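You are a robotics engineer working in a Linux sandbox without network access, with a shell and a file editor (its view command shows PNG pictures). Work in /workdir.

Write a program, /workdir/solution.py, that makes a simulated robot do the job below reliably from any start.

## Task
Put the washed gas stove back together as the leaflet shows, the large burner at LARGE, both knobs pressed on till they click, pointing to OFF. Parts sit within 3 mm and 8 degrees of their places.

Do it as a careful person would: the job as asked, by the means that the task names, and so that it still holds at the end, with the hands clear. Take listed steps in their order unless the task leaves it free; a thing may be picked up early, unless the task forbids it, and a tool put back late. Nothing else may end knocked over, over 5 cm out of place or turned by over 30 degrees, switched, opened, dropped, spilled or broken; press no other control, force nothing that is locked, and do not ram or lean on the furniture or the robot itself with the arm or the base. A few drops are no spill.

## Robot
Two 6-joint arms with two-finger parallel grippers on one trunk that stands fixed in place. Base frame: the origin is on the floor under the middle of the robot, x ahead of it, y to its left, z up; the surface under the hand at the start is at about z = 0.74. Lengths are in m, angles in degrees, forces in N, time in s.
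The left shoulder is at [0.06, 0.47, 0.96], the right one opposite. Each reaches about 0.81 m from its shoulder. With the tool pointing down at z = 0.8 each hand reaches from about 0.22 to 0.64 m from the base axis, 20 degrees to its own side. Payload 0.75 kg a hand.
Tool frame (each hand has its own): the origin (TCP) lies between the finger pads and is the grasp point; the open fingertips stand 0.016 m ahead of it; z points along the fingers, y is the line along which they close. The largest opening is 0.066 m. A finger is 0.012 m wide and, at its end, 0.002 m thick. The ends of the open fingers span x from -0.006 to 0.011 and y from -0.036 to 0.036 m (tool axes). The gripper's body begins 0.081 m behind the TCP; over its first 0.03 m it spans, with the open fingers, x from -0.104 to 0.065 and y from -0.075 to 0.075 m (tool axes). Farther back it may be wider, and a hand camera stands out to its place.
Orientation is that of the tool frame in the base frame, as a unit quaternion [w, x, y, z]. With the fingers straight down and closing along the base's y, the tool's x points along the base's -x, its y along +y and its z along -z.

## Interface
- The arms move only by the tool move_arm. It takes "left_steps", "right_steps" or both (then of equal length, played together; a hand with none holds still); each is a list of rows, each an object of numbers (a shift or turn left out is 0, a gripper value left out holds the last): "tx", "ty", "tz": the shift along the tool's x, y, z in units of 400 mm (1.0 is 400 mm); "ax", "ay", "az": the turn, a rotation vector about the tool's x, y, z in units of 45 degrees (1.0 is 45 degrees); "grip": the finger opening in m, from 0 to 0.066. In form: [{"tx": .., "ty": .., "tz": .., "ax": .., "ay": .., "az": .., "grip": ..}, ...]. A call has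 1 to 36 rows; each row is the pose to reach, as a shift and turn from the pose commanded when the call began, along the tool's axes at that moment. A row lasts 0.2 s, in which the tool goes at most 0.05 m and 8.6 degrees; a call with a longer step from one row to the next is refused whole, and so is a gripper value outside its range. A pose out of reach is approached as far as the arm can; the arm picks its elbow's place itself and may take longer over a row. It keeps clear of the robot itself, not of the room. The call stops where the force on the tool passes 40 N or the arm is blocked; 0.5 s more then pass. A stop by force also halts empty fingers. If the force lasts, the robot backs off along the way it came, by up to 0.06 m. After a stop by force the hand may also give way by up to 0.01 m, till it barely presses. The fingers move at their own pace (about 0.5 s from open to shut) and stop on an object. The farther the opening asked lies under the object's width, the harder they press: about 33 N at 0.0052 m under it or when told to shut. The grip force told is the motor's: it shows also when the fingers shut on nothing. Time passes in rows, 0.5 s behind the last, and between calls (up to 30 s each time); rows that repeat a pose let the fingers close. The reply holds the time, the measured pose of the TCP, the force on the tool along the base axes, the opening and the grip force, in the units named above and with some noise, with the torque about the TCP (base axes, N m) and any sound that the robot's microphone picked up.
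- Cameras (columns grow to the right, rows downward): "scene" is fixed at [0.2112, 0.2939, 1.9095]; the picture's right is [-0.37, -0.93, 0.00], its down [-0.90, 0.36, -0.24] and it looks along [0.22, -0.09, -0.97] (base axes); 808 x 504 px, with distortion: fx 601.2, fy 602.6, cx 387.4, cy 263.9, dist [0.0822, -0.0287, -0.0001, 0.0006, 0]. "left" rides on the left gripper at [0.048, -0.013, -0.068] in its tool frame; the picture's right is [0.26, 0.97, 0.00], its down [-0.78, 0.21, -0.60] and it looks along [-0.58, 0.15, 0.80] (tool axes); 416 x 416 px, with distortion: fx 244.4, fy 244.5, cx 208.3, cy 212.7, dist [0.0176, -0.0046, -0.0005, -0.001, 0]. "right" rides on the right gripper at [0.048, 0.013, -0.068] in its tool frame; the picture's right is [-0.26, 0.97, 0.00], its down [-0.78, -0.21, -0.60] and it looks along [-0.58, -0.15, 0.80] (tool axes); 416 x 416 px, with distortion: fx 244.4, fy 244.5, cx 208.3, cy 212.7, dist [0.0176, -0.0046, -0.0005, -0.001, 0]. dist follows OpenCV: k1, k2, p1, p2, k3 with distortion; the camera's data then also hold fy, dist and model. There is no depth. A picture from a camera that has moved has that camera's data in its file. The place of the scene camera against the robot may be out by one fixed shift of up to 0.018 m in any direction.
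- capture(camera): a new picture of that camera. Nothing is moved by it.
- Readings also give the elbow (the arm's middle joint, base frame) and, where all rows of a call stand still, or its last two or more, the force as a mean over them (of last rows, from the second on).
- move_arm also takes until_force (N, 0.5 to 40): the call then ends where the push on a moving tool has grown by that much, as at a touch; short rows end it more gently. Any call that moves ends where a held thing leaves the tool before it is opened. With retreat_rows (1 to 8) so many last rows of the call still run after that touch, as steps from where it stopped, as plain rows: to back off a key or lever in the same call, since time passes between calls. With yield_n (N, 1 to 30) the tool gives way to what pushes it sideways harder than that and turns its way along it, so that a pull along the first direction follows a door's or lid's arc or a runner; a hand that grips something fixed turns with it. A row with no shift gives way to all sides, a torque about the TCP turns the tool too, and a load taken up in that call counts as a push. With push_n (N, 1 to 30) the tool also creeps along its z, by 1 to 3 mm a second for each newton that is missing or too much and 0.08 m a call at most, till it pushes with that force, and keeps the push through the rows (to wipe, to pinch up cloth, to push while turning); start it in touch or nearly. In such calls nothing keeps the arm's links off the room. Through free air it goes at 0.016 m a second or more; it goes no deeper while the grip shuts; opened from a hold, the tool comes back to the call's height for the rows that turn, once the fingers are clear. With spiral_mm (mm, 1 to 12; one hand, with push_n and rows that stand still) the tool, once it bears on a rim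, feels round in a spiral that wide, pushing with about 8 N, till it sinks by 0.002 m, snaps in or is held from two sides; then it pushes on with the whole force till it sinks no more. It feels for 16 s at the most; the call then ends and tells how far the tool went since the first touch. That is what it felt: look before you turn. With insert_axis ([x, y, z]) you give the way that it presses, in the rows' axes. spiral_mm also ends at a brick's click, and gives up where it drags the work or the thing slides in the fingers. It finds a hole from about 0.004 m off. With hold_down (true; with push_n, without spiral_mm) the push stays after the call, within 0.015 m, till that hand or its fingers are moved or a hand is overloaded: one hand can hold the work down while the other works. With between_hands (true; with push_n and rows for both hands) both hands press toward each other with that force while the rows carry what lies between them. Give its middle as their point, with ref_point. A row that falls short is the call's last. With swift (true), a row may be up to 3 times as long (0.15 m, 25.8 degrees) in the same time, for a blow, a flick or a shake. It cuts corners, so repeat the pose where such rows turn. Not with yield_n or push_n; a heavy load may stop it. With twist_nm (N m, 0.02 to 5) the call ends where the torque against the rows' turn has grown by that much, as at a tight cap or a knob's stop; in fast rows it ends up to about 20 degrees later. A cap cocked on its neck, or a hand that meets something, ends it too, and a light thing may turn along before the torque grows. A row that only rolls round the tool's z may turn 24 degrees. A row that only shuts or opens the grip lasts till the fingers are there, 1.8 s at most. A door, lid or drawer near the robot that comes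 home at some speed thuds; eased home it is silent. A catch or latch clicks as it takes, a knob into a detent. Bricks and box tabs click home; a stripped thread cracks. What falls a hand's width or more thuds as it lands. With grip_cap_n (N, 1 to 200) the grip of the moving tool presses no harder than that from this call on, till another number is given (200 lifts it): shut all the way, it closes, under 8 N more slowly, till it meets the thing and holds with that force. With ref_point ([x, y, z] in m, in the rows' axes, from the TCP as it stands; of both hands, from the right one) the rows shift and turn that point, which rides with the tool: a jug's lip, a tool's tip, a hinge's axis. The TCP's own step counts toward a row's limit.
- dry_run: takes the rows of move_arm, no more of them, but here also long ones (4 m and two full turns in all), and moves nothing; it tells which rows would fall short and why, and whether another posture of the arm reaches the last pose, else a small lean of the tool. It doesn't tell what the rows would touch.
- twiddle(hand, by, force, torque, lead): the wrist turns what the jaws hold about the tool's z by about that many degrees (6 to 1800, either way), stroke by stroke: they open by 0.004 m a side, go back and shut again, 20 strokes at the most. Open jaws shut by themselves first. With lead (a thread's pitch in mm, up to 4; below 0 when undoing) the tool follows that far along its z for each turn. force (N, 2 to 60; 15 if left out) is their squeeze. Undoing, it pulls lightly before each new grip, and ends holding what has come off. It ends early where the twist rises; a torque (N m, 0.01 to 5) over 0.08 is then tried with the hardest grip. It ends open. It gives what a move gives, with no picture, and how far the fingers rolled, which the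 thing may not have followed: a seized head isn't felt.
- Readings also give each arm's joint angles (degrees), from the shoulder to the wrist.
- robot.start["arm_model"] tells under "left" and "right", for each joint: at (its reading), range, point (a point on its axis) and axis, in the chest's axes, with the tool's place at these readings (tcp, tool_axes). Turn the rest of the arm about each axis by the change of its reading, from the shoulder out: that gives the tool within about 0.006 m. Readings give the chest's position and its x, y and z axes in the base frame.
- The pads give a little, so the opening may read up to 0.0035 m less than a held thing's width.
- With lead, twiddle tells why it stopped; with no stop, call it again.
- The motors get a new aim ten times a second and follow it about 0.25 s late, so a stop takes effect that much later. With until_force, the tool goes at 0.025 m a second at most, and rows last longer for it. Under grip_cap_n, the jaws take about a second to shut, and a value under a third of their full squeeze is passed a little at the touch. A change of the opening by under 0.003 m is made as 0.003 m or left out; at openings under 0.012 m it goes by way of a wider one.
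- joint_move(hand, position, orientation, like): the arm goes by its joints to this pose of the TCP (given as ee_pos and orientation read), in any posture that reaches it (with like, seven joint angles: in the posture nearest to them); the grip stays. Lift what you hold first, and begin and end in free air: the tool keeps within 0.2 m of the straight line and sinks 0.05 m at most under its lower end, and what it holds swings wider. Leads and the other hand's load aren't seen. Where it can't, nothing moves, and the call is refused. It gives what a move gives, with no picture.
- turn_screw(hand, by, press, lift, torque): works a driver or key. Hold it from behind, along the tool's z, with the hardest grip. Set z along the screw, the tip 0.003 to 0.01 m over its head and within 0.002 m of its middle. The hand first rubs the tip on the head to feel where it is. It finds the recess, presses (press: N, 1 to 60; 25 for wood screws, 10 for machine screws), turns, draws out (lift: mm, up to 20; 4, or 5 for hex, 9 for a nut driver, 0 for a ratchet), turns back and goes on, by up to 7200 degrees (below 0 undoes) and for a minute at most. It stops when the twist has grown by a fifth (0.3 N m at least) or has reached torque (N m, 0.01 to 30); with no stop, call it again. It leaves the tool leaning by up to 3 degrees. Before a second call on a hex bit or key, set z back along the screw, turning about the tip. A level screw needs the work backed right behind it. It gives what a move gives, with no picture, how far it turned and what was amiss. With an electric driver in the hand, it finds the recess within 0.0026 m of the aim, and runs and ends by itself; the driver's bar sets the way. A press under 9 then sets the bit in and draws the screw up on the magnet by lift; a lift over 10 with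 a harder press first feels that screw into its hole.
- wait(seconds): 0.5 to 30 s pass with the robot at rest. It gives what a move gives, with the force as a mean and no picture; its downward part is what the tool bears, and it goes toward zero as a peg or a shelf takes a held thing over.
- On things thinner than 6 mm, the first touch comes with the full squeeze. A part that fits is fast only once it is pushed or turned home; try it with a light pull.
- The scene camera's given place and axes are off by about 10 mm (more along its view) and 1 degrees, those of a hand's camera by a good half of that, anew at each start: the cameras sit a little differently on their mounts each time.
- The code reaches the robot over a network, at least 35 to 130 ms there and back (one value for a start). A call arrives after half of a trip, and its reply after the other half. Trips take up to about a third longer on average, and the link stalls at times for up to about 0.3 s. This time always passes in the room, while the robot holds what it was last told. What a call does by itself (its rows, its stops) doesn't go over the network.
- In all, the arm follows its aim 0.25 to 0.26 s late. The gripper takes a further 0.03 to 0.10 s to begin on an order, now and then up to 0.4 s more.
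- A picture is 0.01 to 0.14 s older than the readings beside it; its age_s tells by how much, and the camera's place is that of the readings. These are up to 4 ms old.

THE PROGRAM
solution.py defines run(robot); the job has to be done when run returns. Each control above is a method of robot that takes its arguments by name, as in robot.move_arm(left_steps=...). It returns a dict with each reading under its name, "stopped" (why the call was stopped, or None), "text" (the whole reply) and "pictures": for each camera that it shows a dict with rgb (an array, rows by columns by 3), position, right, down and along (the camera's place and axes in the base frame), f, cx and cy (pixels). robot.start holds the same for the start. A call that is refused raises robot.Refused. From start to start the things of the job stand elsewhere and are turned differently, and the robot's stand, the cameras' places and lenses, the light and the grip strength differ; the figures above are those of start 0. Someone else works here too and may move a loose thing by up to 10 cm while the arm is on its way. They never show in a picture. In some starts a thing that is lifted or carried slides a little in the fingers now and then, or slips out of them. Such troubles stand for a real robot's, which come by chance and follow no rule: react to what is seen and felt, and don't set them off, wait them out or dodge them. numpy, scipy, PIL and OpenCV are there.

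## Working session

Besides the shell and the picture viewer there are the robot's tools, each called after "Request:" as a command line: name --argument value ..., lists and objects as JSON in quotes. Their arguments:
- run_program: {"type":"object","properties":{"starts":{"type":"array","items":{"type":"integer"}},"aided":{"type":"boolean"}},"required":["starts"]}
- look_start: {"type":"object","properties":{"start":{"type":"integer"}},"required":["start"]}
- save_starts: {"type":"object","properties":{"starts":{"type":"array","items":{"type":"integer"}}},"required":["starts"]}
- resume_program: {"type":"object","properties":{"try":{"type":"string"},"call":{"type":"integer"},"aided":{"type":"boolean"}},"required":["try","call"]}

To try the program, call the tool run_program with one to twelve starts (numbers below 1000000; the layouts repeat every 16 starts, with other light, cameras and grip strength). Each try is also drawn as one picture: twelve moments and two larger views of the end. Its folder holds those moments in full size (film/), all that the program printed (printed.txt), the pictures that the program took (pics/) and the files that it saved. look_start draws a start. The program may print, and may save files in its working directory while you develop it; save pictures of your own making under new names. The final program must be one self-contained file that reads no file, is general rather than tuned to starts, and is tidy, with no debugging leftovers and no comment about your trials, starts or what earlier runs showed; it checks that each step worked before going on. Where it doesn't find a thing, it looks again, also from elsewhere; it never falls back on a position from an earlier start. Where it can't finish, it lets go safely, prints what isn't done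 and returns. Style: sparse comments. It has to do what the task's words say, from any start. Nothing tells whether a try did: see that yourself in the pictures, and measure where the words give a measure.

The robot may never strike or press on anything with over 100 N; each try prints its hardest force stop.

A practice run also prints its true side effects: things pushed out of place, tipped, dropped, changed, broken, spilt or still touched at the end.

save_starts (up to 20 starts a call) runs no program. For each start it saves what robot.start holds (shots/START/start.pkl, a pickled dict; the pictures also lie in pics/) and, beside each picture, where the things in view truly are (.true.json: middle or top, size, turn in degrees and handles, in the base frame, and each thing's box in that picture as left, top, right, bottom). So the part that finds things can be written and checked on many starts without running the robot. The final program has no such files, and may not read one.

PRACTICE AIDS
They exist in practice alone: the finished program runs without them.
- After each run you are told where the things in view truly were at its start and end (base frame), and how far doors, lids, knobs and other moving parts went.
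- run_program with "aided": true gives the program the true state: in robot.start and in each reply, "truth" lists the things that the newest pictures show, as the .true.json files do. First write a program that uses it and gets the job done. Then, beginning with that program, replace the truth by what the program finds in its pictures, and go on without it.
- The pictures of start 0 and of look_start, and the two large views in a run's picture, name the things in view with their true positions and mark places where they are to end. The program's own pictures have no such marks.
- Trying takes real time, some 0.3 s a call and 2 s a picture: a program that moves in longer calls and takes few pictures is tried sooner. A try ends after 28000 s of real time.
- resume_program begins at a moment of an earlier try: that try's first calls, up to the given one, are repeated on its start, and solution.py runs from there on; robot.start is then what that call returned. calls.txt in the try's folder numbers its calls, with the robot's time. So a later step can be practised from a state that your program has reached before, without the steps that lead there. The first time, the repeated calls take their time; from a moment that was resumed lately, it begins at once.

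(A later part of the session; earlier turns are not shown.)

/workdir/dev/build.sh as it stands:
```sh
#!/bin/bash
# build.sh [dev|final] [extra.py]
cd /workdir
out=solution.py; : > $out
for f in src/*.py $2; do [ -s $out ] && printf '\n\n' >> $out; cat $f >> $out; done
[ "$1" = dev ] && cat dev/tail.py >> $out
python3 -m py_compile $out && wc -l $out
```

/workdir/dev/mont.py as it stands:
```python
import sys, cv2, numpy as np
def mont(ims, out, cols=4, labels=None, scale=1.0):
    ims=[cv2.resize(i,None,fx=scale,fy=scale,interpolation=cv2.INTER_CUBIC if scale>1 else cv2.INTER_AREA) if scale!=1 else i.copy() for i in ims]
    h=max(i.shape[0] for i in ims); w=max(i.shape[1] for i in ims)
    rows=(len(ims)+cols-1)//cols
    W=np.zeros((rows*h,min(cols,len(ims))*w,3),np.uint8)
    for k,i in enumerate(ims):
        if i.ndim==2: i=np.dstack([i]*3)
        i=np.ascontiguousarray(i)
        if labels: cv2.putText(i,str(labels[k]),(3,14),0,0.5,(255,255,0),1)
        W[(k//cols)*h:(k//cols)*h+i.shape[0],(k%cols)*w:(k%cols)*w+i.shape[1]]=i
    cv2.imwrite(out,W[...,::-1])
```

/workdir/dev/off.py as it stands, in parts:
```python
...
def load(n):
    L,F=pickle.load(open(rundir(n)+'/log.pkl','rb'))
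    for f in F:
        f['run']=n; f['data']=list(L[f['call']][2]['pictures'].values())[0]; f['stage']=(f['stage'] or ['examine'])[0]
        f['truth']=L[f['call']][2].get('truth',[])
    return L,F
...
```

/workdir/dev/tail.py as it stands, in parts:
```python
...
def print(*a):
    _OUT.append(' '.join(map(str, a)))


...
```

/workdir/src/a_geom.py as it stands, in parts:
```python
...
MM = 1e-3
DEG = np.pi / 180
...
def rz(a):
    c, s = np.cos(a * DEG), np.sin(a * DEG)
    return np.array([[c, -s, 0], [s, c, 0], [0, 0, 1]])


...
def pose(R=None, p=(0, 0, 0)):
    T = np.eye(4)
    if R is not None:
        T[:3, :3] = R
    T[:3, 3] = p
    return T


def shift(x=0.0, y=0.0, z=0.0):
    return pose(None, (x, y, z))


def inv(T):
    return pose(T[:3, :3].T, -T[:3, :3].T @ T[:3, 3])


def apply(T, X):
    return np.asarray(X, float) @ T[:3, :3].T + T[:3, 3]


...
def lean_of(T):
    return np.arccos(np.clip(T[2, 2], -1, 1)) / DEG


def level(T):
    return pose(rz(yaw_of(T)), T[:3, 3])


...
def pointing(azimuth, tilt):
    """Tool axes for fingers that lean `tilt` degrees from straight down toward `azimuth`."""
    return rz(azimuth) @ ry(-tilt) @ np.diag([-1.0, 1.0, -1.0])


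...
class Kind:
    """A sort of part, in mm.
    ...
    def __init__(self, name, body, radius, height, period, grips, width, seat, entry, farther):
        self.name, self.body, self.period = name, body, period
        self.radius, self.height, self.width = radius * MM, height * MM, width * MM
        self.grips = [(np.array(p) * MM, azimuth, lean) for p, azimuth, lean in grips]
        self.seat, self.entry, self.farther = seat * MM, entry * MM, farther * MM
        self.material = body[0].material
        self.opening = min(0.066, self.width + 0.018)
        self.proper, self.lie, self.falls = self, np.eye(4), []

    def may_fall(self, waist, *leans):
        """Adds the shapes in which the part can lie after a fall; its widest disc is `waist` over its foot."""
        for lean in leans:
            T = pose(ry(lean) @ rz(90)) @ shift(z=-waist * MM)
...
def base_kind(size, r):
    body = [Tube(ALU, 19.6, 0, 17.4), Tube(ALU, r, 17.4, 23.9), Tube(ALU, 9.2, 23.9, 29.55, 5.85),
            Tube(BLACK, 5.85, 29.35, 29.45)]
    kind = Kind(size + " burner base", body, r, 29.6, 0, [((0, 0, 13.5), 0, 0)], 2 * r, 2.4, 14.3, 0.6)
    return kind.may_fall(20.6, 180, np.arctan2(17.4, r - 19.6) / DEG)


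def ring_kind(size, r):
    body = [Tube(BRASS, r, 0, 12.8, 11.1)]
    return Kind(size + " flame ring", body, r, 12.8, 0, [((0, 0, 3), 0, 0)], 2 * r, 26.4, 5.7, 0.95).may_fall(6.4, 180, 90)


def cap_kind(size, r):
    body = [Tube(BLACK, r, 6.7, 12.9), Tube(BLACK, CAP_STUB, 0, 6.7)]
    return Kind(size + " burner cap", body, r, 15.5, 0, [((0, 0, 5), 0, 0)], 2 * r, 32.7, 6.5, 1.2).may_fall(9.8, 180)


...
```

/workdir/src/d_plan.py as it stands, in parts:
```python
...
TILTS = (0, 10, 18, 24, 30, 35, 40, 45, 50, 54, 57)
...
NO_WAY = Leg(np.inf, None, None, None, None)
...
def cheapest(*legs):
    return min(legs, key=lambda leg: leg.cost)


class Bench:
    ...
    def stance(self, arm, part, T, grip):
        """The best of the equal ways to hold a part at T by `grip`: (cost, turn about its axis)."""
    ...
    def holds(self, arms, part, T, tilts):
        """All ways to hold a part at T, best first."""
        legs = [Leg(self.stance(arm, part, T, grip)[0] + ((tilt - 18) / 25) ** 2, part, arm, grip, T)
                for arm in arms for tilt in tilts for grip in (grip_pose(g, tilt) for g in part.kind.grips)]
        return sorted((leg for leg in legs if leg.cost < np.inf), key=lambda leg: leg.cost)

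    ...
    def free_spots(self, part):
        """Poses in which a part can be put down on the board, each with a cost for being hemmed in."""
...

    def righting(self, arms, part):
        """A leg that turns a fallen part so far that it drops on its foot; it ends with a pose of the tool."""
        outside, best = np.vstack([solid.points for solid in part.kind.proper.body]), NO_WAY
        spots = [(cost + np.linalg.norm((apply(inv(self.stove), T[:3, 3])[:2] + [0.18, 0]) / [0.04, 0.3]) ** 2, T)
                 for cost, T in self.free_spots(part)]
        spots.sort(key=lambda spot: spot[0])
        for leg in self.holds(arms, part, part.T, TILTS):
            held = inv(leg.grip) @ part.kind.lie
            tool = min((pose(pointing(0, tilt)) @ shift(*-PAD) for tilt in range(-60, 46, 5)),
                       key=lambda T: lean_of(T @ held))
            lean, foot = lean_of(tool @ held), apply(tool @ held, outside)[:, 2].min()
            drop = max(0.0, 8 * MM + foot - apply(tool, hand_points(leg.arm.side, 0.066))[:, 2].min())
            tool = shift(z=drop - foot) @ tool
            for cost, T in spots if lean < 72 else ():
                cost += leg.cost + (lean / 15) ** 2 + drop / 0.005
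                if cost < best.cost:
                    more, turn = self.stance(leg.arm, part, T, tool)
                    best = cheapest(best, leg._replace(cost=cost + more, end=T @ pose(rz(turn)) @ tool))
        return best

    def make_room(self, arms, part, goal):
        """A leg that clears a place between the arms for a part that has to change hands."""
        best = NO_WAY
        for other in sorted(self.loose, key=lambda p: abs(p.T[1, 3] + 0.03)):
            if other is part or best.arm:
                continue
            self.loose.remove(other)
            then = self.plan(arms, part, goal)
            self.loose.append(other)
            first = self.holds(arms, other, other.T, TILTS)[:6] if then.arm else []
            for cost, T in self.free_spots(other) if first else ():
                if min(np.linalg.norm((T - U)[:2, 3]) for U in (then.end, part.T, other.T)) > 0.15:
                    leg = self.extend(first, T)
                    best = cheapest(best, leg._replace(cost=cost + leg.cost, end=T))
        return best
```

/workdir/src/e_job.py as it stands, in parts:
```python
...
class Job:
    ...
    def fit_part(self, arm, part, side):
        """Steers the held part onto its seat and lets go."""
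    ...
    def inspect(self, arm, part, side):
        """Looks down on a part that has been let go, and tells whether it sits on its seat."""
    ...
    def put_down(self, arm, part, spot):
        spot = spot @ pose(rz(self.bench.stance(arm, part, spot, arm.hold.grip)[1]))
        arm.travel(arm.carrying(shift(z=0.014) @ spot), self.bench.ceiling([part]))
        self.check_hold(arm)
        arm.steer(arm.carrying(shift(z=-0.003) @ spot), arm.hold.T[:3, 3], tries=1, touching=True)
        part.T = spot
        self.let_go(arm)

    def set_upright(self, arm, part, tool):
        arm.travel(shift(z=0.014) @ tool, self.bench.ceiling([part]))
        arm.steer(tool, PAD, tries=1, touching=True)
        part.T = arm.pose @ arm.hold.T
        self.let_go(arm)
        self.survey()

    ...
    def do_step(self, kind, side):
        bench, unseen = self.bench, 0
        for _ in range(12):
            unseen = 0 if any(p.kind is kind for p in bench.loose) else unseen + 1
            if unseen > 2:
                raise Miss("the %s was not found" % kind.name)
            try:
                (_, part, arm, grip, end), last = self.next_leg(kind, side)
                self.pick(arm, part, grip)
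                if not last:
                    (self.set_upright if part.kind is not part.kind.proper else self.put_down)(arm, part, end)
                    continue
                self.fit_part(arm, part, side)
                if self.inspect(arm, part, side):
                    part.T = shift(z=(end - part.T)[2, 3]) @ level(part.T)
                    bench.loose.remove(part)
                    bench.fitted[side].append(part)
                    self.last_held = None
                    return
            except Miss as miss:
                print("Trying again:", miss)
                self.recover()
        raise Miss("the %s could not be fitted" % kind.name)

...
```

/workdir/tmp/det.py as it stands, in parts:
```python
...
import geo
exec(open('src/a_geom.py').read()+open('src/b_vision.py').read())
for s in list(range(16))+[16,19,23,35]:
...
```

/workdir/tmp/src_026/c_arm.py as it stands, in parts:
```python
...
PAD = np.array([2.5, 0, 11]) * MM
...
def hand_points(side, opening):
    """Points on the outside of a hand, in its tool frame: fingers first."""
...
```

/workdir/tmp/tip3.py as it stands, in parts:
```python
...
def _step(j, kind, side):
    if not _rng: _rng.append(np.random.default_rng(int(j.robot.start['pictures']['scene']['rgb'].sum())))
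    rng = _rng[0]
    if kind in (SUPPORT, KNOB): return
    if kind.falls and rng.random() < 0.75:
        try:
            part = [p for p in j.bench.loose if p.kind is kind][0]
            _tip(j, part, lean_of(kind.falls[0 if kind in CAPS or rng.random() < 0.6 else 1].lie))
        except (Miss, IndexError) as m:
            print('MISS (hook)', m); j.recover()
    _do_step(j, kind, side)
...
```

```bash
cd /workdir && cp -r src tmp/src_032 && python3 - <<'E'
import re
p='src/d_plan.py'; s=open(p).read()
a=s.index('    def righting('); b=s.index('    def make_room(')
s=s[:a]+'''    def righting(self, arms, part):
        """A leg that turns a fallen part onto its foot, or as far as the hand can; it ends with a pose of the tool."""
        kind, best = part.kind.proper, NO_WAY
        outside = np.vstack([solid.points for solid in kind.body])
        spots = [(cost + np.linalg.norm((apply(inv(self.stove), T[:3, 3])[:2] + [0.18, 0]) / [0.04, 0.3]) ** 2, T)
                 for cost, T in self.free_spots(part)]
        spots.sort(key=lambda spot: spot[0])

        def release(leg, tilt):
            tool = pose(pointing(0, tilt)) @ shift(*-PAD)
            held = tool @ inv(leg.grip) @ part.kind.lie
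            lean, foot = lean_of(held), apply(held, outside)[:, 2].min()
            drop = max(0.0, 8 * MM + foot - apply(tool, hand_points(leg.arm.side, 0.066))[:, 2].min())
            cost = (lean / 15) ** 2 + drop / (5 * MM) if lean < kind.steady else 30 + lean / 3 + drop / MM
            return leg.cost + cost, shift(z=drop - foot) @ tool

        for leg in self.holds(arms, part, part.T, TILTS):
            effort, tool = min((release(leg, tilt) for tilt in range(-60, 46, 5)), key=lambda way: way[0])
            for cost, T in spots:
                if effort + cost < best.cost:
                    more, turn = self.stance(leg.arm, part, T, tool)
                    best = cheapest(best, leg._replace(cost=effort + cost + more, end=T @ pose(rz(turn)) @ tool))
        return best

'''+s[b:]
open(p,'w').write(s)
p='src/a_geom.py'; s=open(p).read()
s=s.replace('''        self.proper, self.lie, self.falls = self, np.eye(4), []

    def may_fall(self, waist, *leans):
        """Adds the shapes in which the part can lie after a fall; its widest disc is `waist` over its foot."""
''','''        self.proper, self.lie, self.falls, self.steady = self, np.eye(4), [], 0

    def may_fall(self, waist, steady, leans):
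        """Adds the shapes in which the part can lie after a fall, one for each lean.

        waist: height of its widest disc; steady: the greatest lean from which it drops back on its foot.
        """
        self.steady = steady
''')
s=s.replace('return kind.may_fall(20.6, 180, np.arctan2(17.4, r - 19.6) / DEG)','return kind.may_fall(20.6, 40, [180, np.arctan2(17.4, r - 19.6) / DEG])')
s=s.replace('''    return Kind(size + " flame ring", body, r, 12.8, 0, [((0, 0, 3), 0, 0)], 2 * r, 26.4, 5.7, 0.95).may_fall(6.4, 180, 90)''','''    kind = Kind(size + " flame ring", body, r, 12.8, 0, [((0, 0, 3), 0, 0)], 2 * r, 26.4, 5.7, 0.95)
    return kind.may_fall(6.4, 72, [180, 90])''')
s=s.replace('''    return Kind(size + " burner cap", body, r, 15.5, 0, [((0, 0, 5), 0, 0)], 2 * r, 32.7, 6.5, 1.2).may_fall(9.8, 180)''','''    kind = Kind(size + " burner cap", body, r, 15.5, 0, [((0, 0, 5), 0, 0)], 2 * r, 32.7, 6.5, 1.2)
    return kind.may_fall(9.8, 72, [180])''')
open(p,'w').write(s)
p='src/e_job.py'; s=open(p).read()
s=s.replace('''                if not last:
                    (self.set_upright if part.kind is not part.kind.proper else self.put_down)(arm, part, end)
                    continue
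                self.fit_part(arm, part, side)
                if self.inspect(arm, part, side):
                    part.T = shift(z=(end - part.T)[2, 3]) @ level(part.T)
                    bench.loose.remove(part)
                    bench.fitted[side].append(part)
                    self.last_held = None
                    return
''','''                if part.kind is not kind:
                    self.set_upright(arm, part, end)
                elif not last:
                    self.put_down(arm, part, end)
                else:
                    self.fit_part(arm, part, side)
                    if self.inspect(arm, part, side):
                        part.T = shift(z=(end - part.T)[2, 3]) @ level(part.T)
                        bench.loose.remove(part)
                        bench.fitted[side].append(part)
                        self.last_held = None
                        return
''')
open(p,'w').write(s)
E
timeout 550 python3 tmp/r1.py | tail -60
```

```text
large burner base 180 [-0.   0.  29.6] 29.600000000000005 [0. 0. 2.] 0.066
large burner base 64 [-18.51   0.    17.61] 53.342044803475474 [ 0.    0.   19.65] 0.066
small burner base 180 [-0.   0.  29.6] 29.600000000000005 [0. 0. 2.] 0.0601
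small burner base 85 [-20.53   0.    19.53] 42.482657562580805 [ 0.    0.   14.24] 0.0601
large flame ring 180 [-0.   0.  12.8] 12.800000000000008 [0.  0.  1.5] 0.066
large flame ring 90 [-6.4   0.   27.19] 54.38196463277863 [ 0.    0.   20.19] 0.066
small flame ring 180 [-0.   0.  12.8] 12.800000000000004 [0.  0.  1.5] 0.057999999999999996
small flame ring 90 [-6.4   0.   19.99] 39.97563308076383 [ 0.    0.   12.99] 0.057999999999999996
large burner cap 180 [-0.   0.  15.5] 15.5 [0.  0.  1.5] 0.066
small burner cap 180 [-0.   0.  15.5] 15.5 [0.  0.  1.5] 0.062
small burner base 180 [0.27 0.37] left c 68.5 t1 40 lean 90 [-191.05  136.35   21.04] 2.5s
large burner base 180 [ 0.4  -0.15] right c 63.3 t1 54 lean 76 [-198.1  -178.6    27.64] 6.9s
small burner base 180 [0.34 0.05] left c 63.5 t1 54 lean 76 [-191.05  214.25   23.61] 7.9s
large flame ring 90 [0.26 0.33] left c 13.7 t1 0 lean 40 [-197.2   23.6   21.1] 1.5s
small flame ring 180 [0.36 0.12] left c 32.2 t1 54 lean 66 [-190.     30.     46.73] 6.0s
small burner base 85 [0.37 0.49] left c 6.0 t1 24 lean 11 [-191.05  -19.45   24.14] 1.4s
large flame ring 90 [0.34 0.27] left c 9.4 t1 30 lean 15 [-197.2    -9.2    14.86] 1.1s
small flame ring 90 [0.3  0.45] left c 6.0 t1 30 lean 15 [-190.    -10.     14.86] 0.8s
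large burner cap 180 [ 0.44 -0.14] right c 32.1 t1 54 lean 66 [-199.1  -184.6    46.73] 8.6s
small burner cap 180 [0.36 0.42] left c 32.5 t1 54 lean 66 [-192.     48.     46.73] 8.0s
small burner cap 180 [ 0.36 -0.03] left c 32.5 t1 54 lean 66 [-192.     48.     46.73] 10.2s
small burner base 85 [0.4  0.48] left c 5.0 t1 24 lean 11 [-191.05   58.45   24.14] 1.0s
large flame ring 90 [0.47 0.47] left c 7.6 t1 18 lean 22 [-197.2    89.2    20.81] 1.9s
large burner cap 180 [0.44 0.24] left c 31.3 t1 54 lean 66 [-199.1    93.5    46.73] 7.2s
large burner base 64 [0.37 0.19] left c 5.4 t1 24 lean 0 [-166.2   268.     20.79] 1.7s
large flame ring 90 [0.42 0.34] left c 12.5 t1 0 lean 45 [-197.2    -9.2    22.34] 0.5s
small flame ring 180 [0.47 0.36] left c 32.6 t1 54 lean 66 [-190.     70.     46.73] 4.6s
small burner base 85 [ 0.42 -0.19] right c 5.2 t1 24 lean 11 [-191.05 -214.2    24.14] 1.2s
small flame ring 90 [0.27 0.36] NONE 0 0.1s
small burner cap 180 [ 0.4  -0.17] right c 33.1 t1 54 lean 66 [-192.   -218.     46.73] 5.3s
large burner base 64 [0.27 0.04] left c 4.7 t1 10 lean 4 [-166.2   268.     21.48] 1.4s
large burner cap 180 [0.31 0.45] left c 32.1 t1 54 lean 66 [-199.1    31.7    46.73] 8.3s
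large burner base 180 [0.41 0.49] left c 62.7 t1 54 lean 76 [-198.1   -82.9    27.64] 7.4s
small burner base 85 [ 0.45 -0.12] right c 5.1 t1 30 lean 5 [-191.05 -136.3    22.45] 0.8s
large flame ring 90 [0.41 0.06] right c 6.3 t1 30 lean 15 [-197.2  -173.2    14.86] 1.0s
large burner cap 180 [ 0.45 -0.11] left c 32.1 t1 54 lean 66 [-199.1     0.8    46.73] 9.2s
small burner cap 180 [0.39 0.59] left c 32.3 t1 54 lean 66 [-192.     10.     46.73] 7.4s
large burner base 64 [0.35 0.45] left c 4.5 t1 24 lean 0 [-198.1    44.7    20.79] 1.9s
large flame ring 90 [ 0.35 -0.07] right c 6.2 t1 30 lean 15 [-197.2  -271.6    14.86] 1.8s
large burner base 64 [0.29 0.05] right c 4.6 t1 24 lean 0 [-198.1  -242.4    20.79] 1.7s
small flame ring 90 [ 0.35 -0.18] right c 6.0 t1 30 lean 15 [-190.   -210.     14.86] 1.3s
small burner cap 180 [0.4  0.49] left c 32.4 t1 54 lean 66 [-192.     48.     46.73] 7.7s
large burner base 64 [0.3  0.16] left c 3.8 t1 18 lean 1 [-166.2   268.     20.89] 1.3s
large flame ring 90 [ 0.46 -0.06] left c 5.6 t1 40 lean 10 [-197.2    -9.2    14.85] 1.8s
small flame ring 180 [ 0.46 -0.13] right c 33.4 t1 54 lean 66 [-190.   -170.     46.73] 4.1s
small burner cap 180 [ 0.36 -0.15] left c 33.1 t1 54 lean 66 [-192.     86.     46.73] 8.3s
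1 36
```

```bash
cd /workdir && sed -e 's/if kind in (SUPPORT, KNOB): return/if kind not in BASES + (PAN,): return/' -e 's/if kind.falls and rng.random() < 0.75:/if kind.falls:/' -e 's/rng.random() < 0.6 else 1/rng.random() < 0.9 else 1/' tmp/tip3.py > tmp/tip4.py && dev/build.sh dev tmp/tip4.py
```

```text
1886 solution.py
```

Request:
run_program --starts '[5610,5611,5612,5613]' --aided true

```text
start 5610: the program ran to its end; ended at 1815 s after 510 calls; force stops 0; side effects: none; picture: runs/033_start5610/film.png
truly, at the start (base frame, m): table-top gas stove middle [0.653, 0.177, 0.782], turned -90.0 degrees; drip pan middle [0.437, 0.514, 0.752], turned 99.0 degrees; large burner base middle [0.476, 0.012, 0.761], turned -90.0 degrees; large flame ring middle [0.476, 0.232, 0.752], turned -90.0 degrees; large burner cap middle [0.379, 0.37, 0.754], turned -162.0 degrees; pan support middle [0.736, 0.557, 0.776], turned 136.0 degrees; drip pan middle [0.483, -0.141, 0.752], turned -76.0 degrees; small burner base middle [0.577, 0.5, 0.761], turned -12.0 degrees; small flame ring middle [0.394, 0.136, 0.752], turned 106.0 degrees; small burner cap middle [0.383, -0.014, 0.754], turned -122.0 degrees; pan support middle [0.72, -0.162, 0.776], turned 34.0 degrees; stove knob middle [0.375, 0.297, 0.758], turned 93.0 degrees; stove knob middle [0.376, 0.073, 0.758], turned 149.0 degrees
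truly, at the end (base frame, m): table-top gas stove middle [0.653, 0.177, 0.782], turned -90.0 degrees; drip pan middle [0.676, 0.276, 0.807], turned 167.0 degrees; large burner base middle [0.675, 0.277, 0.819], turned -51.0 degrees; large flame ring middle [0.476, 0.232, 0.752], turned -90.0 degrees; large burner cap middle [0.379, 0.37, 0.754], turned -162.0 degrees; pan support middle [0.736, 0.557, 0.776], turned 136.0 degrees; drip pan middle [0.675, 0.078, 0.807], turned -37.0 degrees; small burner base middle [0.427, 0.145, 0.763], turned 59.0 degrees; small flame ring middle [0.394, 0.136, 0.752], turned 106.0 degrees; small burner cap middle [0.383, -0.014, 0.754], turned -122.0 degrees; pan support middle [0.72, -0.162, 0.776], turned 34.0 degrees; stove knob middle [0.375, 0.297, 0.758], turned 93.0 degrees; stove knob middle [0.376, 0.073, 0.758], turned 149.0 degrees; tomato carton middle [0.44, 0.761, 0.759], turned -4.0 degrees
418   MISS sight the small burner base is not where it was m 0.00/0
Trying again: the small burner base is not where it was
RIGHT from [560.8  98. ] to [461.7 159.3 768.4] lean 5
Trying again: the fingers did not close on the small burner base
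RIGHT from [554.8  59.4] to [462.  -35.5 766.8] lean 0
472   MISS sight the small burner base is not where it was m 0.00/0
Trying again: the small burner base is not where it was
RIGHT from [546.2  54.7] to [462.  -35.5 766.8] lean 0
498   MISS sight the small burner base is not where it was m 0.00/0
Trying again: the small burner base is not where it was
Giving up: the small burner base could not be fitted. Not fitted: small burner base at SMALL, large flame ring at LARGE, small flame ring at SMALL, large burner cap at LARGE, small burner cap at SMALL
cpu 570 s, pictures 151

start 5611: the program ran to its end; ended at 859 s after 298 calls; force stops 0; side effects: none; picture: runs/033_start5611/film.png
truly, at the start (base frame, m): table-top gas stove middle [0.547, 0.205, 0.782], turned -90.0 degrees; drip pan middle [0.405, 0.505, 0.752], turned -90.0 degrees; large burner base middle [0.37, 0.039, 0.761], turned -90.0 degrees; large flame ring middle [0.375, 0.222, 0.752], turned -86.0 degrees; large burner cap middle [0.377, 0.339, 0.754], turned -94.0 degrees; pan support middle [0.608, 0.599, 0.776], turned 89.0 degrees; drip pan middle [0.375, -0.149, 0.752], turned -100.0 degrees; small burner base middle [0.292, 0.492, 0.761], turned 4.0 degrees; small flame ring middle [0.284, 0.218, 0.752], turned -108.0 degrees; small burner cap middle [0.38, -0.035, 0.754], turned 116.0 degrees; pan support middle [0.656, -0.157, 0.776], turned -55.0 degrees; stove knob middle [0.277, 0.409, 0.758], turned -85.0 degrees; stove knob middle [0.304, 0.125, 0.758], turned -147.0 degrees; blue work board middle [0.572, 0.206, 0.743], turned -90.0 degrees
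truly, at the end (base frame, m): table-top gas stove middle [0.547, 0.205, 0.782], turned -90.0 degrees; drip pan middle [0.569, 0.307, 0.807], turned -60.0 degrees; large burner base middle [0.568, 0.306, 0.819], turned -88.0 degrees; large flame ring middle [0.375, 0.222, 0.752], turned -86.0 degrees; large burner cap middle [0.377, 0.339, 0.754], turned -94.0 degrees; pan support middle [0.608, 0.599, 0.776], turned 89.0 degrees; drip pan middle [0.57, 0.105, 0.807], turned -52.0 degrees; small burner base middle [0.57, 0.106, 0.819], turned 53.0 degrees; small flame ring middle [0.284, 0.218, 0.752], turned -108.0 degrees; small burner cap middle [0.38, -0.035, 0.754], turned 116.0 degrees; pan support middle [0.656, -0.157, 0.776], turned -55.0 degrees; stove knob middle [0.277, 0.409, 0.758], turned -85.0 degrees; stove knob middle [0.304, 0.125, 0.758], turned -147.0 degrees; tomato carton middle [0.34, 0.761, 0.759], turned -4.0 degrees
TIP large burner base left t1 57 t2 -60 [ 338.9 -132.5  792.7]
RIGHT from [ 342.6 -113.5] to [337.2  27.  773.6] lean 76
RIGHT from [345.6  28.2] to [364.2 474.  766.9] lean 1
TIP small burner base left t1 57 t2 -60 [339.1 497.8 792.7]
RIGHT from [337.4 514. ] to [339.9 419.9 769.6] lean 76
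RIGHT from [339.6 410.4] to [339.9 419.9 770.1] lean 11
cpu 209 s, pictures 92

start 5612: the program ran to its end; ended at 1424 s after 359 calls; force stops 0; side effects: none; picture: runs/033_start5612/film.png
truly, at the start (base frame, m): table-top gas stove middle [0.595, 0.23, 0.782], turned -90.0 degrees; drip pan middle [0.41, 0.611, 0.752], turned 35.0 degrees; large burner base middle [0.417, 0.066, 0.761], turned -90.0 degrees; large flame ring middle [0.354, 0.238, 0.752], turned 90.0 degrees; large burner cap middle [0.341, 0.464, 0.754], turned -68.0 degrees; pan support middle [0.683, 0.559, 0.776], turned 86.0 degrees; drip pan middle [0.419, -0.147, 0.752], turned 115.0 degrees; small burner base middle [0.419, 0.396, 0.761], turned -90.0 degrees; small flame ring middle [0.386, 0.306, 0.752], turned 49.0 degrees; small burner cap middle [0.363, -0.022, 0.754], turned 37.0 degrees; pan support middle [0.629, -0.144, 0.776], turned -21.0 degrees; stove knob middle [0.324, 0.347, 0.758], turned 1.0 degrees; stove knob middle [0.327, 0.144, 0.758], turned 77.0 degrees; blue work board middle [0.62, 0.23, 0.743], turned -90.0 degrees
truly, at the end (base frame, m): table-top gas stove middle [0.595, 0.23, 0.782], turned -90.0 degrees; drip pan middle [0.618, 0.33, 0.807], turned 74.0 degrees; large burner base middle [0.618, 0.33, 0.819], turned -118.0 degrees; large flame ring middle [0.354, 0.238, 0.752], turned 90.0 degrees; large burner cap middle [0.341, 0.464, 0.754], turned -68.0 degrees; pan support middle [0.683, 0.559, 0.776], turned 86.0 degrees; drip pan middle [0.617, 0.13, 0.807], turned 114.0 degrees; small burner base middle [0.617, 0.13, 0.819], turned -52.0 degrees; small flame ring middle [0.386, 0.306, 0.752], turned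 49.0 degrees; small burner cap middle [0.363, -0.022, 0.754], turned 37.0 degrees; pan support middle [0.629, -0.144, 0.776], turned -21.0 degrees; stove knob middle [0.324, 0.347, 0.758], turned 1.0 degrees; stove knob middle [0.327, 0.144, 0.758], turned 77.0 degrees; tomato carton middle [0.39, 0.811, 0.759], turned -4.0 degrees
TIP large burner base left t1 57 t2 -7 [395.5  49.9 773.3]
RIGHT from [396.   58.1] to [431.9 496.2 766.8] lean 0
TIP small burner base left t1 57 t2 -60 [406.1 403.7 792.7]
RIGHT from [408.1 413.2] to [403.8 170.1 768.6] lean 80
RIGHT from [410.9 170.8] to [403.8 170.1 771.5] lean 17
cpu 573 s, pictures 128

start 5613: the program ran to its end; ended at 708 s after 260 calls; force stops 0; side effects: none; picture: runs/033_start5613/film.png
truly, at the start (base frame, m): table-top gas stove middle [0.62, 0.19, 0.782], turned -88.0 degrees; drip pan middle [0.46, 0.508, 0.752], turned 66.0 degrees; large burner base middle [0.417, 0.004, 0.761], turned -89.0 degrees; large flame ring middle [0.401, 0.201, 0.752], turned 34.0 degrees; large burner cap middle [0.331, 0.393, 0.754], turned 93.0 degrees; pan support middle [0.68, 0.562, 0.776], turned -105.0 degrees; drip pan middle [0.499, -0.195, 0.752], turned 1.0 degrees; small burner base middle [0.434, 0.331, 0.761], turned -108.0 degrees; small flame ring middle [0.504, -0.087, 0.752], turned -8.0 degrees; small burner cap middle [0.377, -0.129, 0.754], turned 26.0 degrees; pan support middle [0.706, -0.12, 0.776], turned 108.0 degrees; stove knob middle [0.374, 0.331, 0.758], turned -80.0 degrees; stove knob middle [0.353, 0.091, 0.758], turned 80.0 degrees
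truly, at the end (base frame, m): table-top gas stove middle [0.62, 0.19, 0.782], turned -88.0 degrees; drip pan middle [0.638, 0.29, 0.807], turned 118.0 degrees; large burner base middle [0.638, 0.29, 0.819], turned -44.0 degrees; large flame ring middle [0.401, 0.201, 0.752], turned 34.0 degrees; large burner cap middle [0.331, 0.393, 0.754], turned 93.0 degrees; pan support middle [0.68, 0.562, 0.776], turned -105.0 degrees; drip pan middle [0.645, 0.091, 0.807], turned 33.0 degrees; small burner base middle [0.645, 0.091, 0.819], turned -166.0 degrees; small flame ring middle [0.504, -0.087, 0.752], turned -8.0 degrees; small burner cap middle [0.377, -0.129, 0.754], turned 26.0 degrees; pan support middle [0.706, -0.12, 0.776], turned 108.0 degrees; stove knob middle [0.374, 0.331, 0.758], turned -80.0 degrees; stove knob middle [0.353, 0.091, 0.758], turned 80.0 degrees; tomato carton middle [0.39, 0.761, 0.759], turned -4.0 degrees
 68   MISS sight the large burner base is not where it was m 0.00/207
Trying again: the large burner base is not where it was
TIP large burner base right t1 57 t2 -60 [422.5 -62.  792.7]
RIGHT from [428.  -82.8] to [412.5 416.4 773.6] lean 76
RIGHT from [417.5 413.8] to [412.5 416.4 766.9] lean 1
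TIP small burner base left t1 57 t2 -60 [422.5 277.8 792.7]
227   MISS sight the small burner base is not where it was m 0.24/148
MISS (hook) the small burner base is not where it was
cpu 160 s, pictures 85
```

```bash
cd /workdir; awk '/TIP small/{f=1} f' runs/033_start5610/trace.txt | cut -c1-220 | sed -e "s/survey \[.*\(('small burner base', [0-9-]*, [0-9-]*)\).*/survey \1/" | head -130; cat tmp/p.py
```

```text
TIP small burner base left t1 57 t2 -60 [461.1 509.8 792.7]
201 PICK small burner base left tilt 57 t=587
203   sight [ 0.   0.  -1.9] z -2.0 pad [-0.2 -4.4 84. ] m 0.96/103
205   sight [ 0.   0.  -2.4] z -2.4 pad [ 0.5  1.5 44.5] m 0.38/163
210   hold [-0.1  0.1  0.4 -0.2  1.1  0. ] lean 1.1 w 39.9 m 0.45
218 survey ('small burner base', 466, 525)
221   EXAMINE small burner base -> 1 ['0.37/146', '0.53/116', '0.24/125']
RIGHT from [463.3 525.3] to [461.4 315.1 769.6] lean 76
221 PICK small burner base left tilt 54 t=659
223   sight [ 0.   0.  -2.4] z -2.4 pad [-0.4 -0.2 85.8] m 0.85/65
225   sight [ 0.   0.  -2.7] z -2.7 pad [-0.6 -0.3 33.5] m 0.54/122
229   hold [-0.5  0.1  1.4  0.9 -1.9  0. ] lean 1.9 w 40.3 m 0.43
238 survey ('small burner base', 466, 318)
241   EXAMINE small burner base -> 2 ['0.26/154', '0.38/119', '0.56/121']
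RIGHT from [467.1 320.2] to [461.7 159.3 771.5] lean 17
241 PICK small burner base left tilt 18 t=730
244   sight [ 0.   0.  -1.6] z -1.6 pad [ 1.3 -2.1 84.1] m 0.65/162
246   sight [ 0.   0.  -1.1] z -1.1 pad [ 0.   0.1 41.6] m 0.69/187
248   sight [ 0.  0. -1.] z -1.0 pad [ 0.1 -0.4 21.8] m 0.63/187
251   hold [ 0.   0.1  0.2 -0.1  1.6 -0.4] lean 1.9 w 39.9 m 0.67
260 survey ('small burner base', 458, 157)
263   EXAMINE small burner base -> 0 ['0.66/157', '0.38/116', '0.30/140']
263 PICK small burner base left tilt 45 t=806
265   sight [0.  0.  1.2] z 1.3 pad [ 1.9  1.3 81.7] m 0.88/141
267   sight [0.  0.  0.6] z 0.7 pad [-1.1 -1.2 45.2] m 0.62/181
270   sight [0.  0.  0.8] z 0.9 pad [ 0.6 -0.4 22.4] m 0.50/157
273   hold [-0.2  0.1  0.1 -0.4 -0.5  0. ] lean 0.8 w 40.3 m 0.65
274    !! stopped in row 16 (left hand): the held thing left the tool; the commanded pose is now the measured one ['heard: thud', 'stopped in row 16 (left hand): the held thing left the tool; the commanded pose is now th
Trying again: the left arm was stopped: stopped in row 16 (left hand): the held thing left the tool; the commanded pose is now the measured one
283 SEARCH small burner base [521.6 117.5 856.4] [(1.43, [566.0, 101.0, 801.0]), (1.23, [555.0, 53.0, 801.0]), (1.2, [437.0, 148.0, 743.0]), (1.17, [554.0, 135.0, 801.0])]
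283 survey ('small burner base', 566, 101)
285   EXAMINE small burner base -> 2 ['0.36/59', '0.00/0', '0.62/57']
RIGHT from [561.5  96.6] to [461.7 159.3 766.8] lean 0
285 PICK small burner base left tilt 45 t=896
287   sight [ 0.   0.  -0.7] z 54.7 pad [ 1.   9.4 71.8] m 0.32/81
289   sight [ 0.  0. -6.] z 49.3 pad [ 0.9 -0.8 50.6] m 0.47/90
292   sight [ 0.   0.  -0.2] z 55.1 pad [ 4.  -1.1 17.5] m 0.41/14
297   MISS sight the small burner base is not where it was m 0.00/0
Trying again: the small burner base is not where it was
306 SEARCH small burner base [521.6 117.5 856.4] [(1.51, [546.0, 37.0, 809.0]), (1.45, [566.0, 101.0, 801.0]), (1.21, [554.0, 165.0, 801.0]), (1.2, [447.0, 150.0, 746.0]), (1.2, [554.0, 132.0, 801.0]), (1.15, [515.0, 92.
306 survey ('small burner base', 546, 37)
311   EXAMINE small burner base -> 2 ['0.26/97', '0.00/0', '0.37/22']
RIGHT from [543.1  41.3] to [462.  -35.5 766.8] lean 0
311 PICK small burner base right tilt 40 t=1012
313   sight [0.  0.  0.9] z 64.3 pad [11.6 -0.3 72.1] m 0.58/55
316   sight [ 0.   0.  -3.8] z 59.6 pad [-1.3 -2.9 44.6] m 0.37/74
320   MISS sight the small burner base is not where it was m 0.34/14
Trying again: the small burner base is not where it was
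322    !! None ['right hand out of reach, approached as far as the arm can: row 7 (row 7: joint 2 at its end (1 is at the shoulder); short by 0.004 m and 0.0 degrees)']
Trying again: the right arm was stopped: out of reach
331 SEARCH small burner base [521.6 117.5 856.4] [(1.53, [546.0, 37.0, 810.0]), (1.41, [566.0, 101.0, 801.0]), (1.18, [554.0, 140.0, 801.0]), (1.17, [452.0, 131.0, 746.0]), (1.15, [515.0, 55.0, 746.0])]
331 survey ('small burner base', 546, 37)
336   EXAMINE small burner base -> 0 ['0.23/95', '0.26/8', '0.30/10']
336 PICK small burner base left tilt 45 t=1111
341   sight [ 0.   0.  -4.8] z 58.9 pad [-8.3  2.  76.3] m 0.27/93
343   MISS sight the small burner base is not where it was m 0.14/70
Trying again: the small burner base is not where it was
352 SEARCH small burner base [521.6 117.5 856.4] [(1.58, [554.0, 51.0, 801.0]), (1.38, [564.0, 113.0, 801.0]), (1.21, [447.0, 149.0, 746.0]), (1.16, [515.0, 85.0, 746.0])]
352 survey ('small burner base', 554, 51)
357   EXAMINE small burner base -> 2 ['0.18/96', '0.41/9', '0.45/56']
RIGHT from [549.1  54.3] to [462.  -35.5 766.8] lean 0
357 PICK small burner base right tilt 45 t=1214
359   sight [ 0.   0.  -0.1] z 55.2 pad [ 8.7  3.8 72.3] m 0.57/61
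361   sight [ 0.   0.  -1.9] z 53.4 pad [-4.6 -0.8 45.9] m 0.34/68
365   MISS sight the small burner base is not where it was m 0.39/17
Trying again: the small burner base is not where it was
374 SEARCH small burner base [521.6 117.5 856.4] [(1.4, [564.0, 112.0, 801.0]), (1.34, [572.0, 174.0, 810.0]), (1.24, [555.0, 56.0, 801.0]), (1.22, [447.0, 150.0, 746.0]), (1.16, [515.0, 91.0, 746.0])]
374 survey ('small burner base', 564, 112)
376   EXAMINE small burner base -> 0 ['0.42/89', '0.00/0', '0.50/53']
376 PICK small burner base left tilt 45 t=1295
378   sight [ 0.   0.  -3.9] z 51.1 pad [-4.5  0.5 75.6] m 0.36/74
381   sight [0.  0.  7.8] z 62.9 pad [ 7.8 -4.1 30.2] m 0.80/35
384   sight [0.  0.  1.2] z 56.3 pad [-2.9 -3.2 29.2] m 0.28/48
387   sight [ 0.   0.  -0.8] z 54.2 pad [-2.2  2.3 24.5] m 0.51/3
389   sight [0.  0.  0.6] z 55.6 pad [-1.9 -8.1 21.4] m 0.49/7
391   sight [0.  0.  0.7] z 55.8 pad [ 3.8 -7.  21.4] m 0.41/6
Trying again: the fingers did not get round the small burner base
403 SEARCH small burner base [521.6 117.5 856.4] [(1.5, [546.0, 37.0, 809.0]), (1.44, [566.0, 101.0, 801.0]), (1.21, [554.0, 164.0, 801.0]), (1.19, [447.0, 151.0, 746.0])]
403 survey ('small burner base', 546, 37)
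408   EXAMINE small burner base -> 2 ['0.25/98', '0.24/7', '0.37/62']
RIGHT from [541.1  34.3] to [462.  -35.5 766.8] lean 0
408 PICK small burner base right tilt 40 t=1401
410   sight [0.  0.  4.8] z 68.0 pad [10.8 11.3 66.2] m 0.41/71
412   sight [ 0.   0.  -2.1] z 61.1 pad [ 3.7  7.8 52. ] m 0.33/85
414   sight [ 0.   0.  -0.3] z 62.9 pad [ 6.4 -9.8 21.8] m 0.47/52
418   MISS sight the small burner base is not where it was m 0.00/0
Trying again: the small burner base is not where it was
427 SEARCH small burner base [521.6 117.5 856.4] [(1.38, [564.0, 112.0, 801.0]), (1.32, [554.0, 51.0, 802.0]), (1.23, [437.0, 147.0, 744.0]), (1.16, [515.0, 90.0, 746.0]), (1.16, [515.0, 43.0, 746.0])]
427 survey ('small burner base', 564, 112)
429   EXAMINE small burner base -> 2 ['0.37/85', '0.00/0', '0.56/56']
RIGHT from [560.8  98. ] to [461.7 159.3 768.4] lean 5
429 PICK small burner base left tilt 30 t=1495
431   sight [ 0.   0.  -0.1] z 55.0 pad [ 8.7 -3.9 70.7] m 0.45/60
433   sight [0.  0.  0.3] z 55.3 pad [-2.3  3.5 43.6] m 0.36/72
437   sight [0.  0.  0.2] z 55.2 pad [-5.7 -2.6 23.9] m 0.46/99
439   sight [ 0.   0.  -5.7] z 49.3 pad [ 5.9  1.4 27.6] m 0.52/80
442   sight [ 0.   0.  -3.2] z 51.8 pad [-3.1 -4.7 21. ] m 0.38/88
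444   sight [ 0.   0.  -4.2] z 50.8 pad [-0.   2.8 23.5] m 0.46/88
Trying again: the fingers did not close on the small burner base
454 SEARCH small burner base [521.6 117.5 856.4] [(1.59, [553.0, 52.0, 801.0]), (1.45, [566.0, 101.0, 801.0]), (1.22, [458.0, 135.0, 746.0]), (1.21, [554.0, 167.0, 801.0])]
454 survey ('small burner base', 553, 52)
459   EXAMINE small burner base -> 2 ['0.18/96', '0.34/15', '0.43/56']
RIGHT from [554.8  59.4] to [462.  -35.5 766.8] lean 0
459 PICK small burner base right tilt 45 t=1599
461   sight [0.  0.  5.1] z 60.3 pad [-3. 10. 68.] m 0.54/73
463   sight [0.  0.  0.4] z 55.7 pad [-2.9 -0.7 49.1] m 0.38/76
467   sight [0.  0.  7.8] z 63.0 pad [ 4.   2.2 16.5] m 0.44/33
472   MISS sight the small burner base is not where it was m 0.00/0
Trying again: the small burner base is not where it was
481 SEARCH small burner base [521.6 117.5 856.4] [(1.58, [554.0, 51.0, 801.0]), (1.32, [565.0, 113.0, 801.0]), (1.18, [448.0, 149.0, 746.0]), (1.17, [516.0, 85.0, 746.0]), (1.15, [533.0, 153.0, 746.0])]
481 survey ('small burner base', 554, 51)
486   EXAMINE small burner base -> 2 ['0.18/95', '0.35/9', '0.41/55']
RIGHT from [546.2  54.7] to [462.  -35.5 766.8] lean 0
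486 PICK small burner base right tilt 45 t=1712
488   sight [ 0.   0.  -0.7] z 54.6 pad [11.2  8.4 73.8] m 0.56/71
491   sight [ 0.   0.  -1.3] z 54.1 pad [-6.3 -1.1 47.8] m 0.30/80
493   sight [0.  0.  7.7] z 63.1 pad [ 8.  -2.5 14.7] m 0.41/43
498   MISS sight the small burner base is not where it was m 0.00/0
Trying again: the small burner base is not where it was
507 SEARCH small burner base [521.6 117.5 856.4] [(1.39, [564.0, 112.0, 801.0]), (1.25, [555.0, 52.0, 801.0]), (1.18, [554.0, 162.0, 801.0]), (1.15, [515.0, 98.0, 746.0])]
507 survey ('small burner base', 564, 112)
Giving up: the small burner base could not be fitted. Not fitted: small burner base at SMALL, large flame ring at LARGE, small flame ring at SMALL, large burner cap at LARGE, small burner cap at SMALL, pan support at LAR
cpu 570 s, pictures 151
import sys,pickle,cv2,numpy as np; sys.path.insert(0,'/workdir/dev')
from mont import mont
run=sys.argv[1]; L,F=pickle.load(open(run+'/log.pkl','rb')); tr=open(run+'/trace.txt').read().split('\n')
key=sys.argv[2]
calls=[int(c) for c in key.split(',')] if key[0].isdigit() else [int(l[:3]) for l in tr if any(k in l for k in key.split('|'))]
ims=[np.asarray(list(L[c][2]['pictures'].values())[0]['rgb']) for c in calls]
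ims=[np.clip(255*(i/255.)**0.7,0,255).astype(np.uint8)[::-1,::-1] for i in ims]
if len(sys.argv)>5:
    x0,y0,x1,y1=map(int,sys.argv[5].split(',')); ims=[i[y0:y1,x0:x1] for i in ims]
mont(ims,'/workdir/tmp/a.png',int(sys.argv[3]),calls,float(sys.argv[4]))
```

```bash
cd /workdir && python3 - <<'E'
import sys,pickle,cv2,numpy as np; sys.path.insert(0,'/workdir/dev')
L,F=pickle.load(open('runs/033_start5610/log.pkl','rb'))
for i in range(274,290):
    n,kw,r=L[i]
    if n=='capture': print(i,kw,[(t['name'],t['centre'],t.get('size')) for t in r['truth'] if 'small burner base' in t['name']])
g=lambda i:np.asarray(list(L[i][2]['pictures'].values())[0]['rgb'])
sc=[i for i in range(274,290) if L[i][0]=='capture' and L[i][1]['camera']=='scene'][0]
s=g(sc); t=[t for t in L[sc][2]['truth'] if 'small burner base' in t['name']]
print(t)
a=cv2.resize(g(283)[::-1,::-1],None,fx=1.5,fy=1.5,interpolation=cv2.INTER_CUBIC)
b=t[0]['box'] if t and 'box' in t[0] else None
cx,cy=((b[0]+b[2])//2,(b[1]+b[3])//2) if b else (400,250)
c=cv2.resize(s[int(cy)-90:int(cy)+66,int(cx)-78:int(cx)+78],None,fx=4,fy=4,interpolation=cv2.INTER_CUBIC)
cv2.imwrite('tmp/a.png',(255*(np.hstack([a,c])/255.)**0.8).astype(np.uint8)[...,::-1])
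E
```

```text
280 {'camera': 'scene'} [('small burner base', [0.427, 0.145, 0.763], [0.042, 0.042, 0.03])]
283 {'camera': 'left'} [('small burner base', [0.427, 0.145, 0.763], [0.042, 0.042, 0.03])]
285 {'camera': 'left'} [('small burner base', [0.427, 0.145, 0.763], [0.042, 0.042, 0.03])]
287 {'camera': 'left'} [('small burner base', [0.427, 0.145, 0.763], [0.042, 0.042, 0.03])]
289 {'camera': 'left'} [('small burner base', [0.427, 0.145, 0.763], [0.042, 0.042, 0.03])]
[{'name': 'small burner base', 'centre': [0.427, 0.145, 0.763], 'size': [0.042, 0.042, 0.03], 'yaw': 59.0, 'tilt': 157, 'foot_top_z': [0.738, 0.788]}]
```

View /workdir/tmp/a.png

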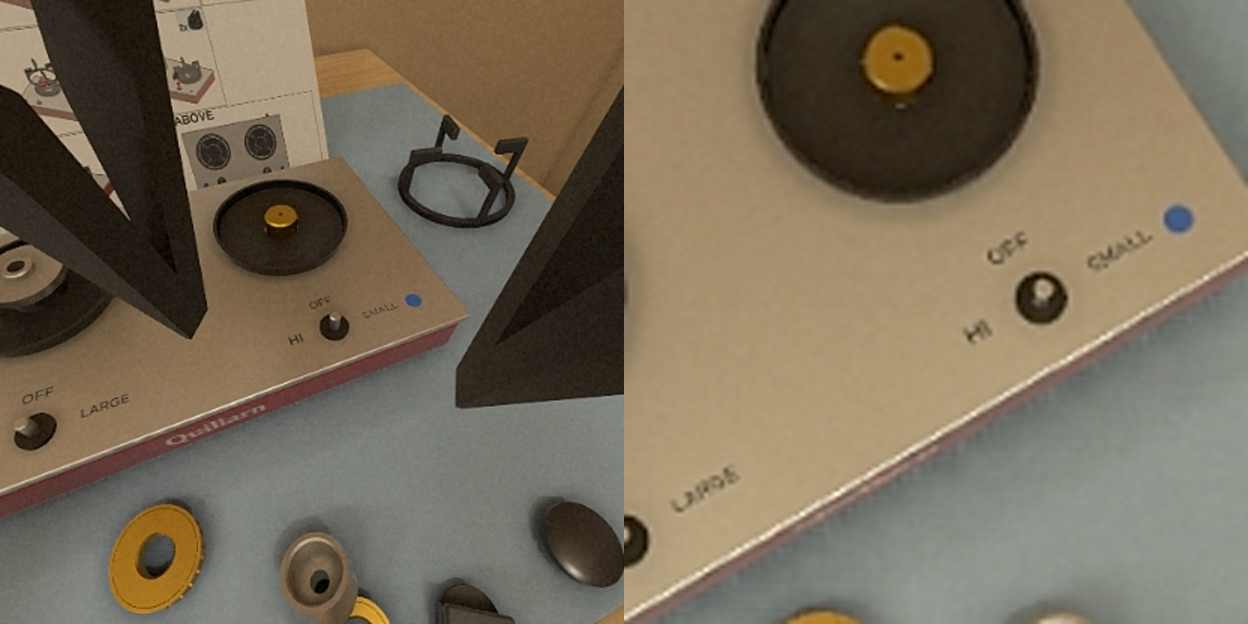

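```bash
cd /workdir && sed -n 280,298p src/b_vision.py; for d in runs/*/; do n=$(grep -c SEARCH $d/trace.txt 2>/dev/null); [ "${n:-0}" -gt 0 ] && [ -f $d/log.pkl ] && echo "$d $n $(grep SEARCH $d/trace.txt | cut -c12-30 | sed 's/ \[.*//' | sort | uniq -c | tr -s ' ' | tr '\n' ';')"; done
```

```text
def filled(pic, kind, T, others):
    """Share of what would show of a part at T (camera frame) that has the part's colour; less if it is mostly hidden."""
    steps = np.linspace(-1.3, 1.3, 40) * kind.radius
    uv = pic.pixels(apply(T, grid(steps, steps, [kind.height / 2])))
    rays = pic.rays(uv)
    depth = np.where(pic.within(uv), cast([(kind.body, T)], rays)[0], np.inf)
    own = depth < cast(others, rays)[0]
    bright, warm, _ = sample(pic.look, uv[None])[0].T
    black, brass = bright < 0.55 * np.percentile(pic.look[..., 0], 75), warm > 0.65
    coloured = own & {BLACK: black, BRASS: brass, ALU: ~black & ~brass}[kind.material]
    return coloured.sum() / (max(own.sum(), 0.6 * np.isfinite(depth).sum()) + 5)


def unrolled(pic, T, r, z, angles):
    """Log brightness on circles about the z axis of T (camera frame): a row for each radius r or height z, in mm."""
    r, z = np.reshape(r, (-1, 1)), np.reshape(z, (-1, 1))
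    X = np.stack(np.broadcast_arrays(r * np.cos(angles), r * np.sin(angles), z), -1) * MM
    return np.log(sample(pic.look[..., 0], pic.pixels(apply(T, X))) + 0.05)
runs/022_start161/ 5  5 drip pan;
runs/022_start164/ 2  2 drip pan;
runs/022_start168/ 3  1 knob; 1 pan support; 1 small flame ring;
runs/022_start171/ 14  1 drip pan; 12 large burner cap; 1 small flame ring;
runs/023_start177/ 1  1 drip pan;
runs/024_start192/ 3  2 knob; 1 small flame ring;
runs/024_start194/ 12  12 small burner base;
runs/024_start197/ 9  2 drip pan; 3 knob; 1 large burner base; 3 pan support;
runs/024_start201/ 11  11 small burner base;
runs/024_start205/ 2  2 drip pan;
runs/024_start206/ 13  1 drip pan; 12 large burner base;
runs/025_start194/ 3  1 large burner base; 1 large flame ring; 1 small burner base;
runs/025_start200/ 2  1 large burner base; 1 pan support;
runs/025_start201/ 4  1 knob; 1 large flame ring; 1 pan support; 1 small burner base;
runs/025_start206/ 3  1 large burner base; 1 small burner base; 1 small flame ring;
runs/031_start5602/ 4  1 large burner base; 2 small burner base; 1 small flame ring;
runs/031_start5603/ 5  1 large burner base; 2 large flame ring; 2 small burner base;
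runs/031_start5604/ 11  2 large burner base; 2 large burner cap; 2 large flame ring; 2 small burner base; 2 small burner cap; 1 small flame ring;
runs/031_start5605/ 1  1 small flame ring;
runs/032_start5606/ 1  1 small flame ring;
runs/032_start5607/ 8  2 large burner base; 2 large burner cap; 2 small burner base; 2 small flame ring;
runs/032_start5608/ 1  1 large burner base;
runs/032_start5609/ 1  1 small flame ring;
runs/033_start5610/ 10  10 small burner base;
runs/033_start5611/ 1  1 small burner base;
runs/033_start5612/ 5  2 large burner base; 3 small burner base;
```

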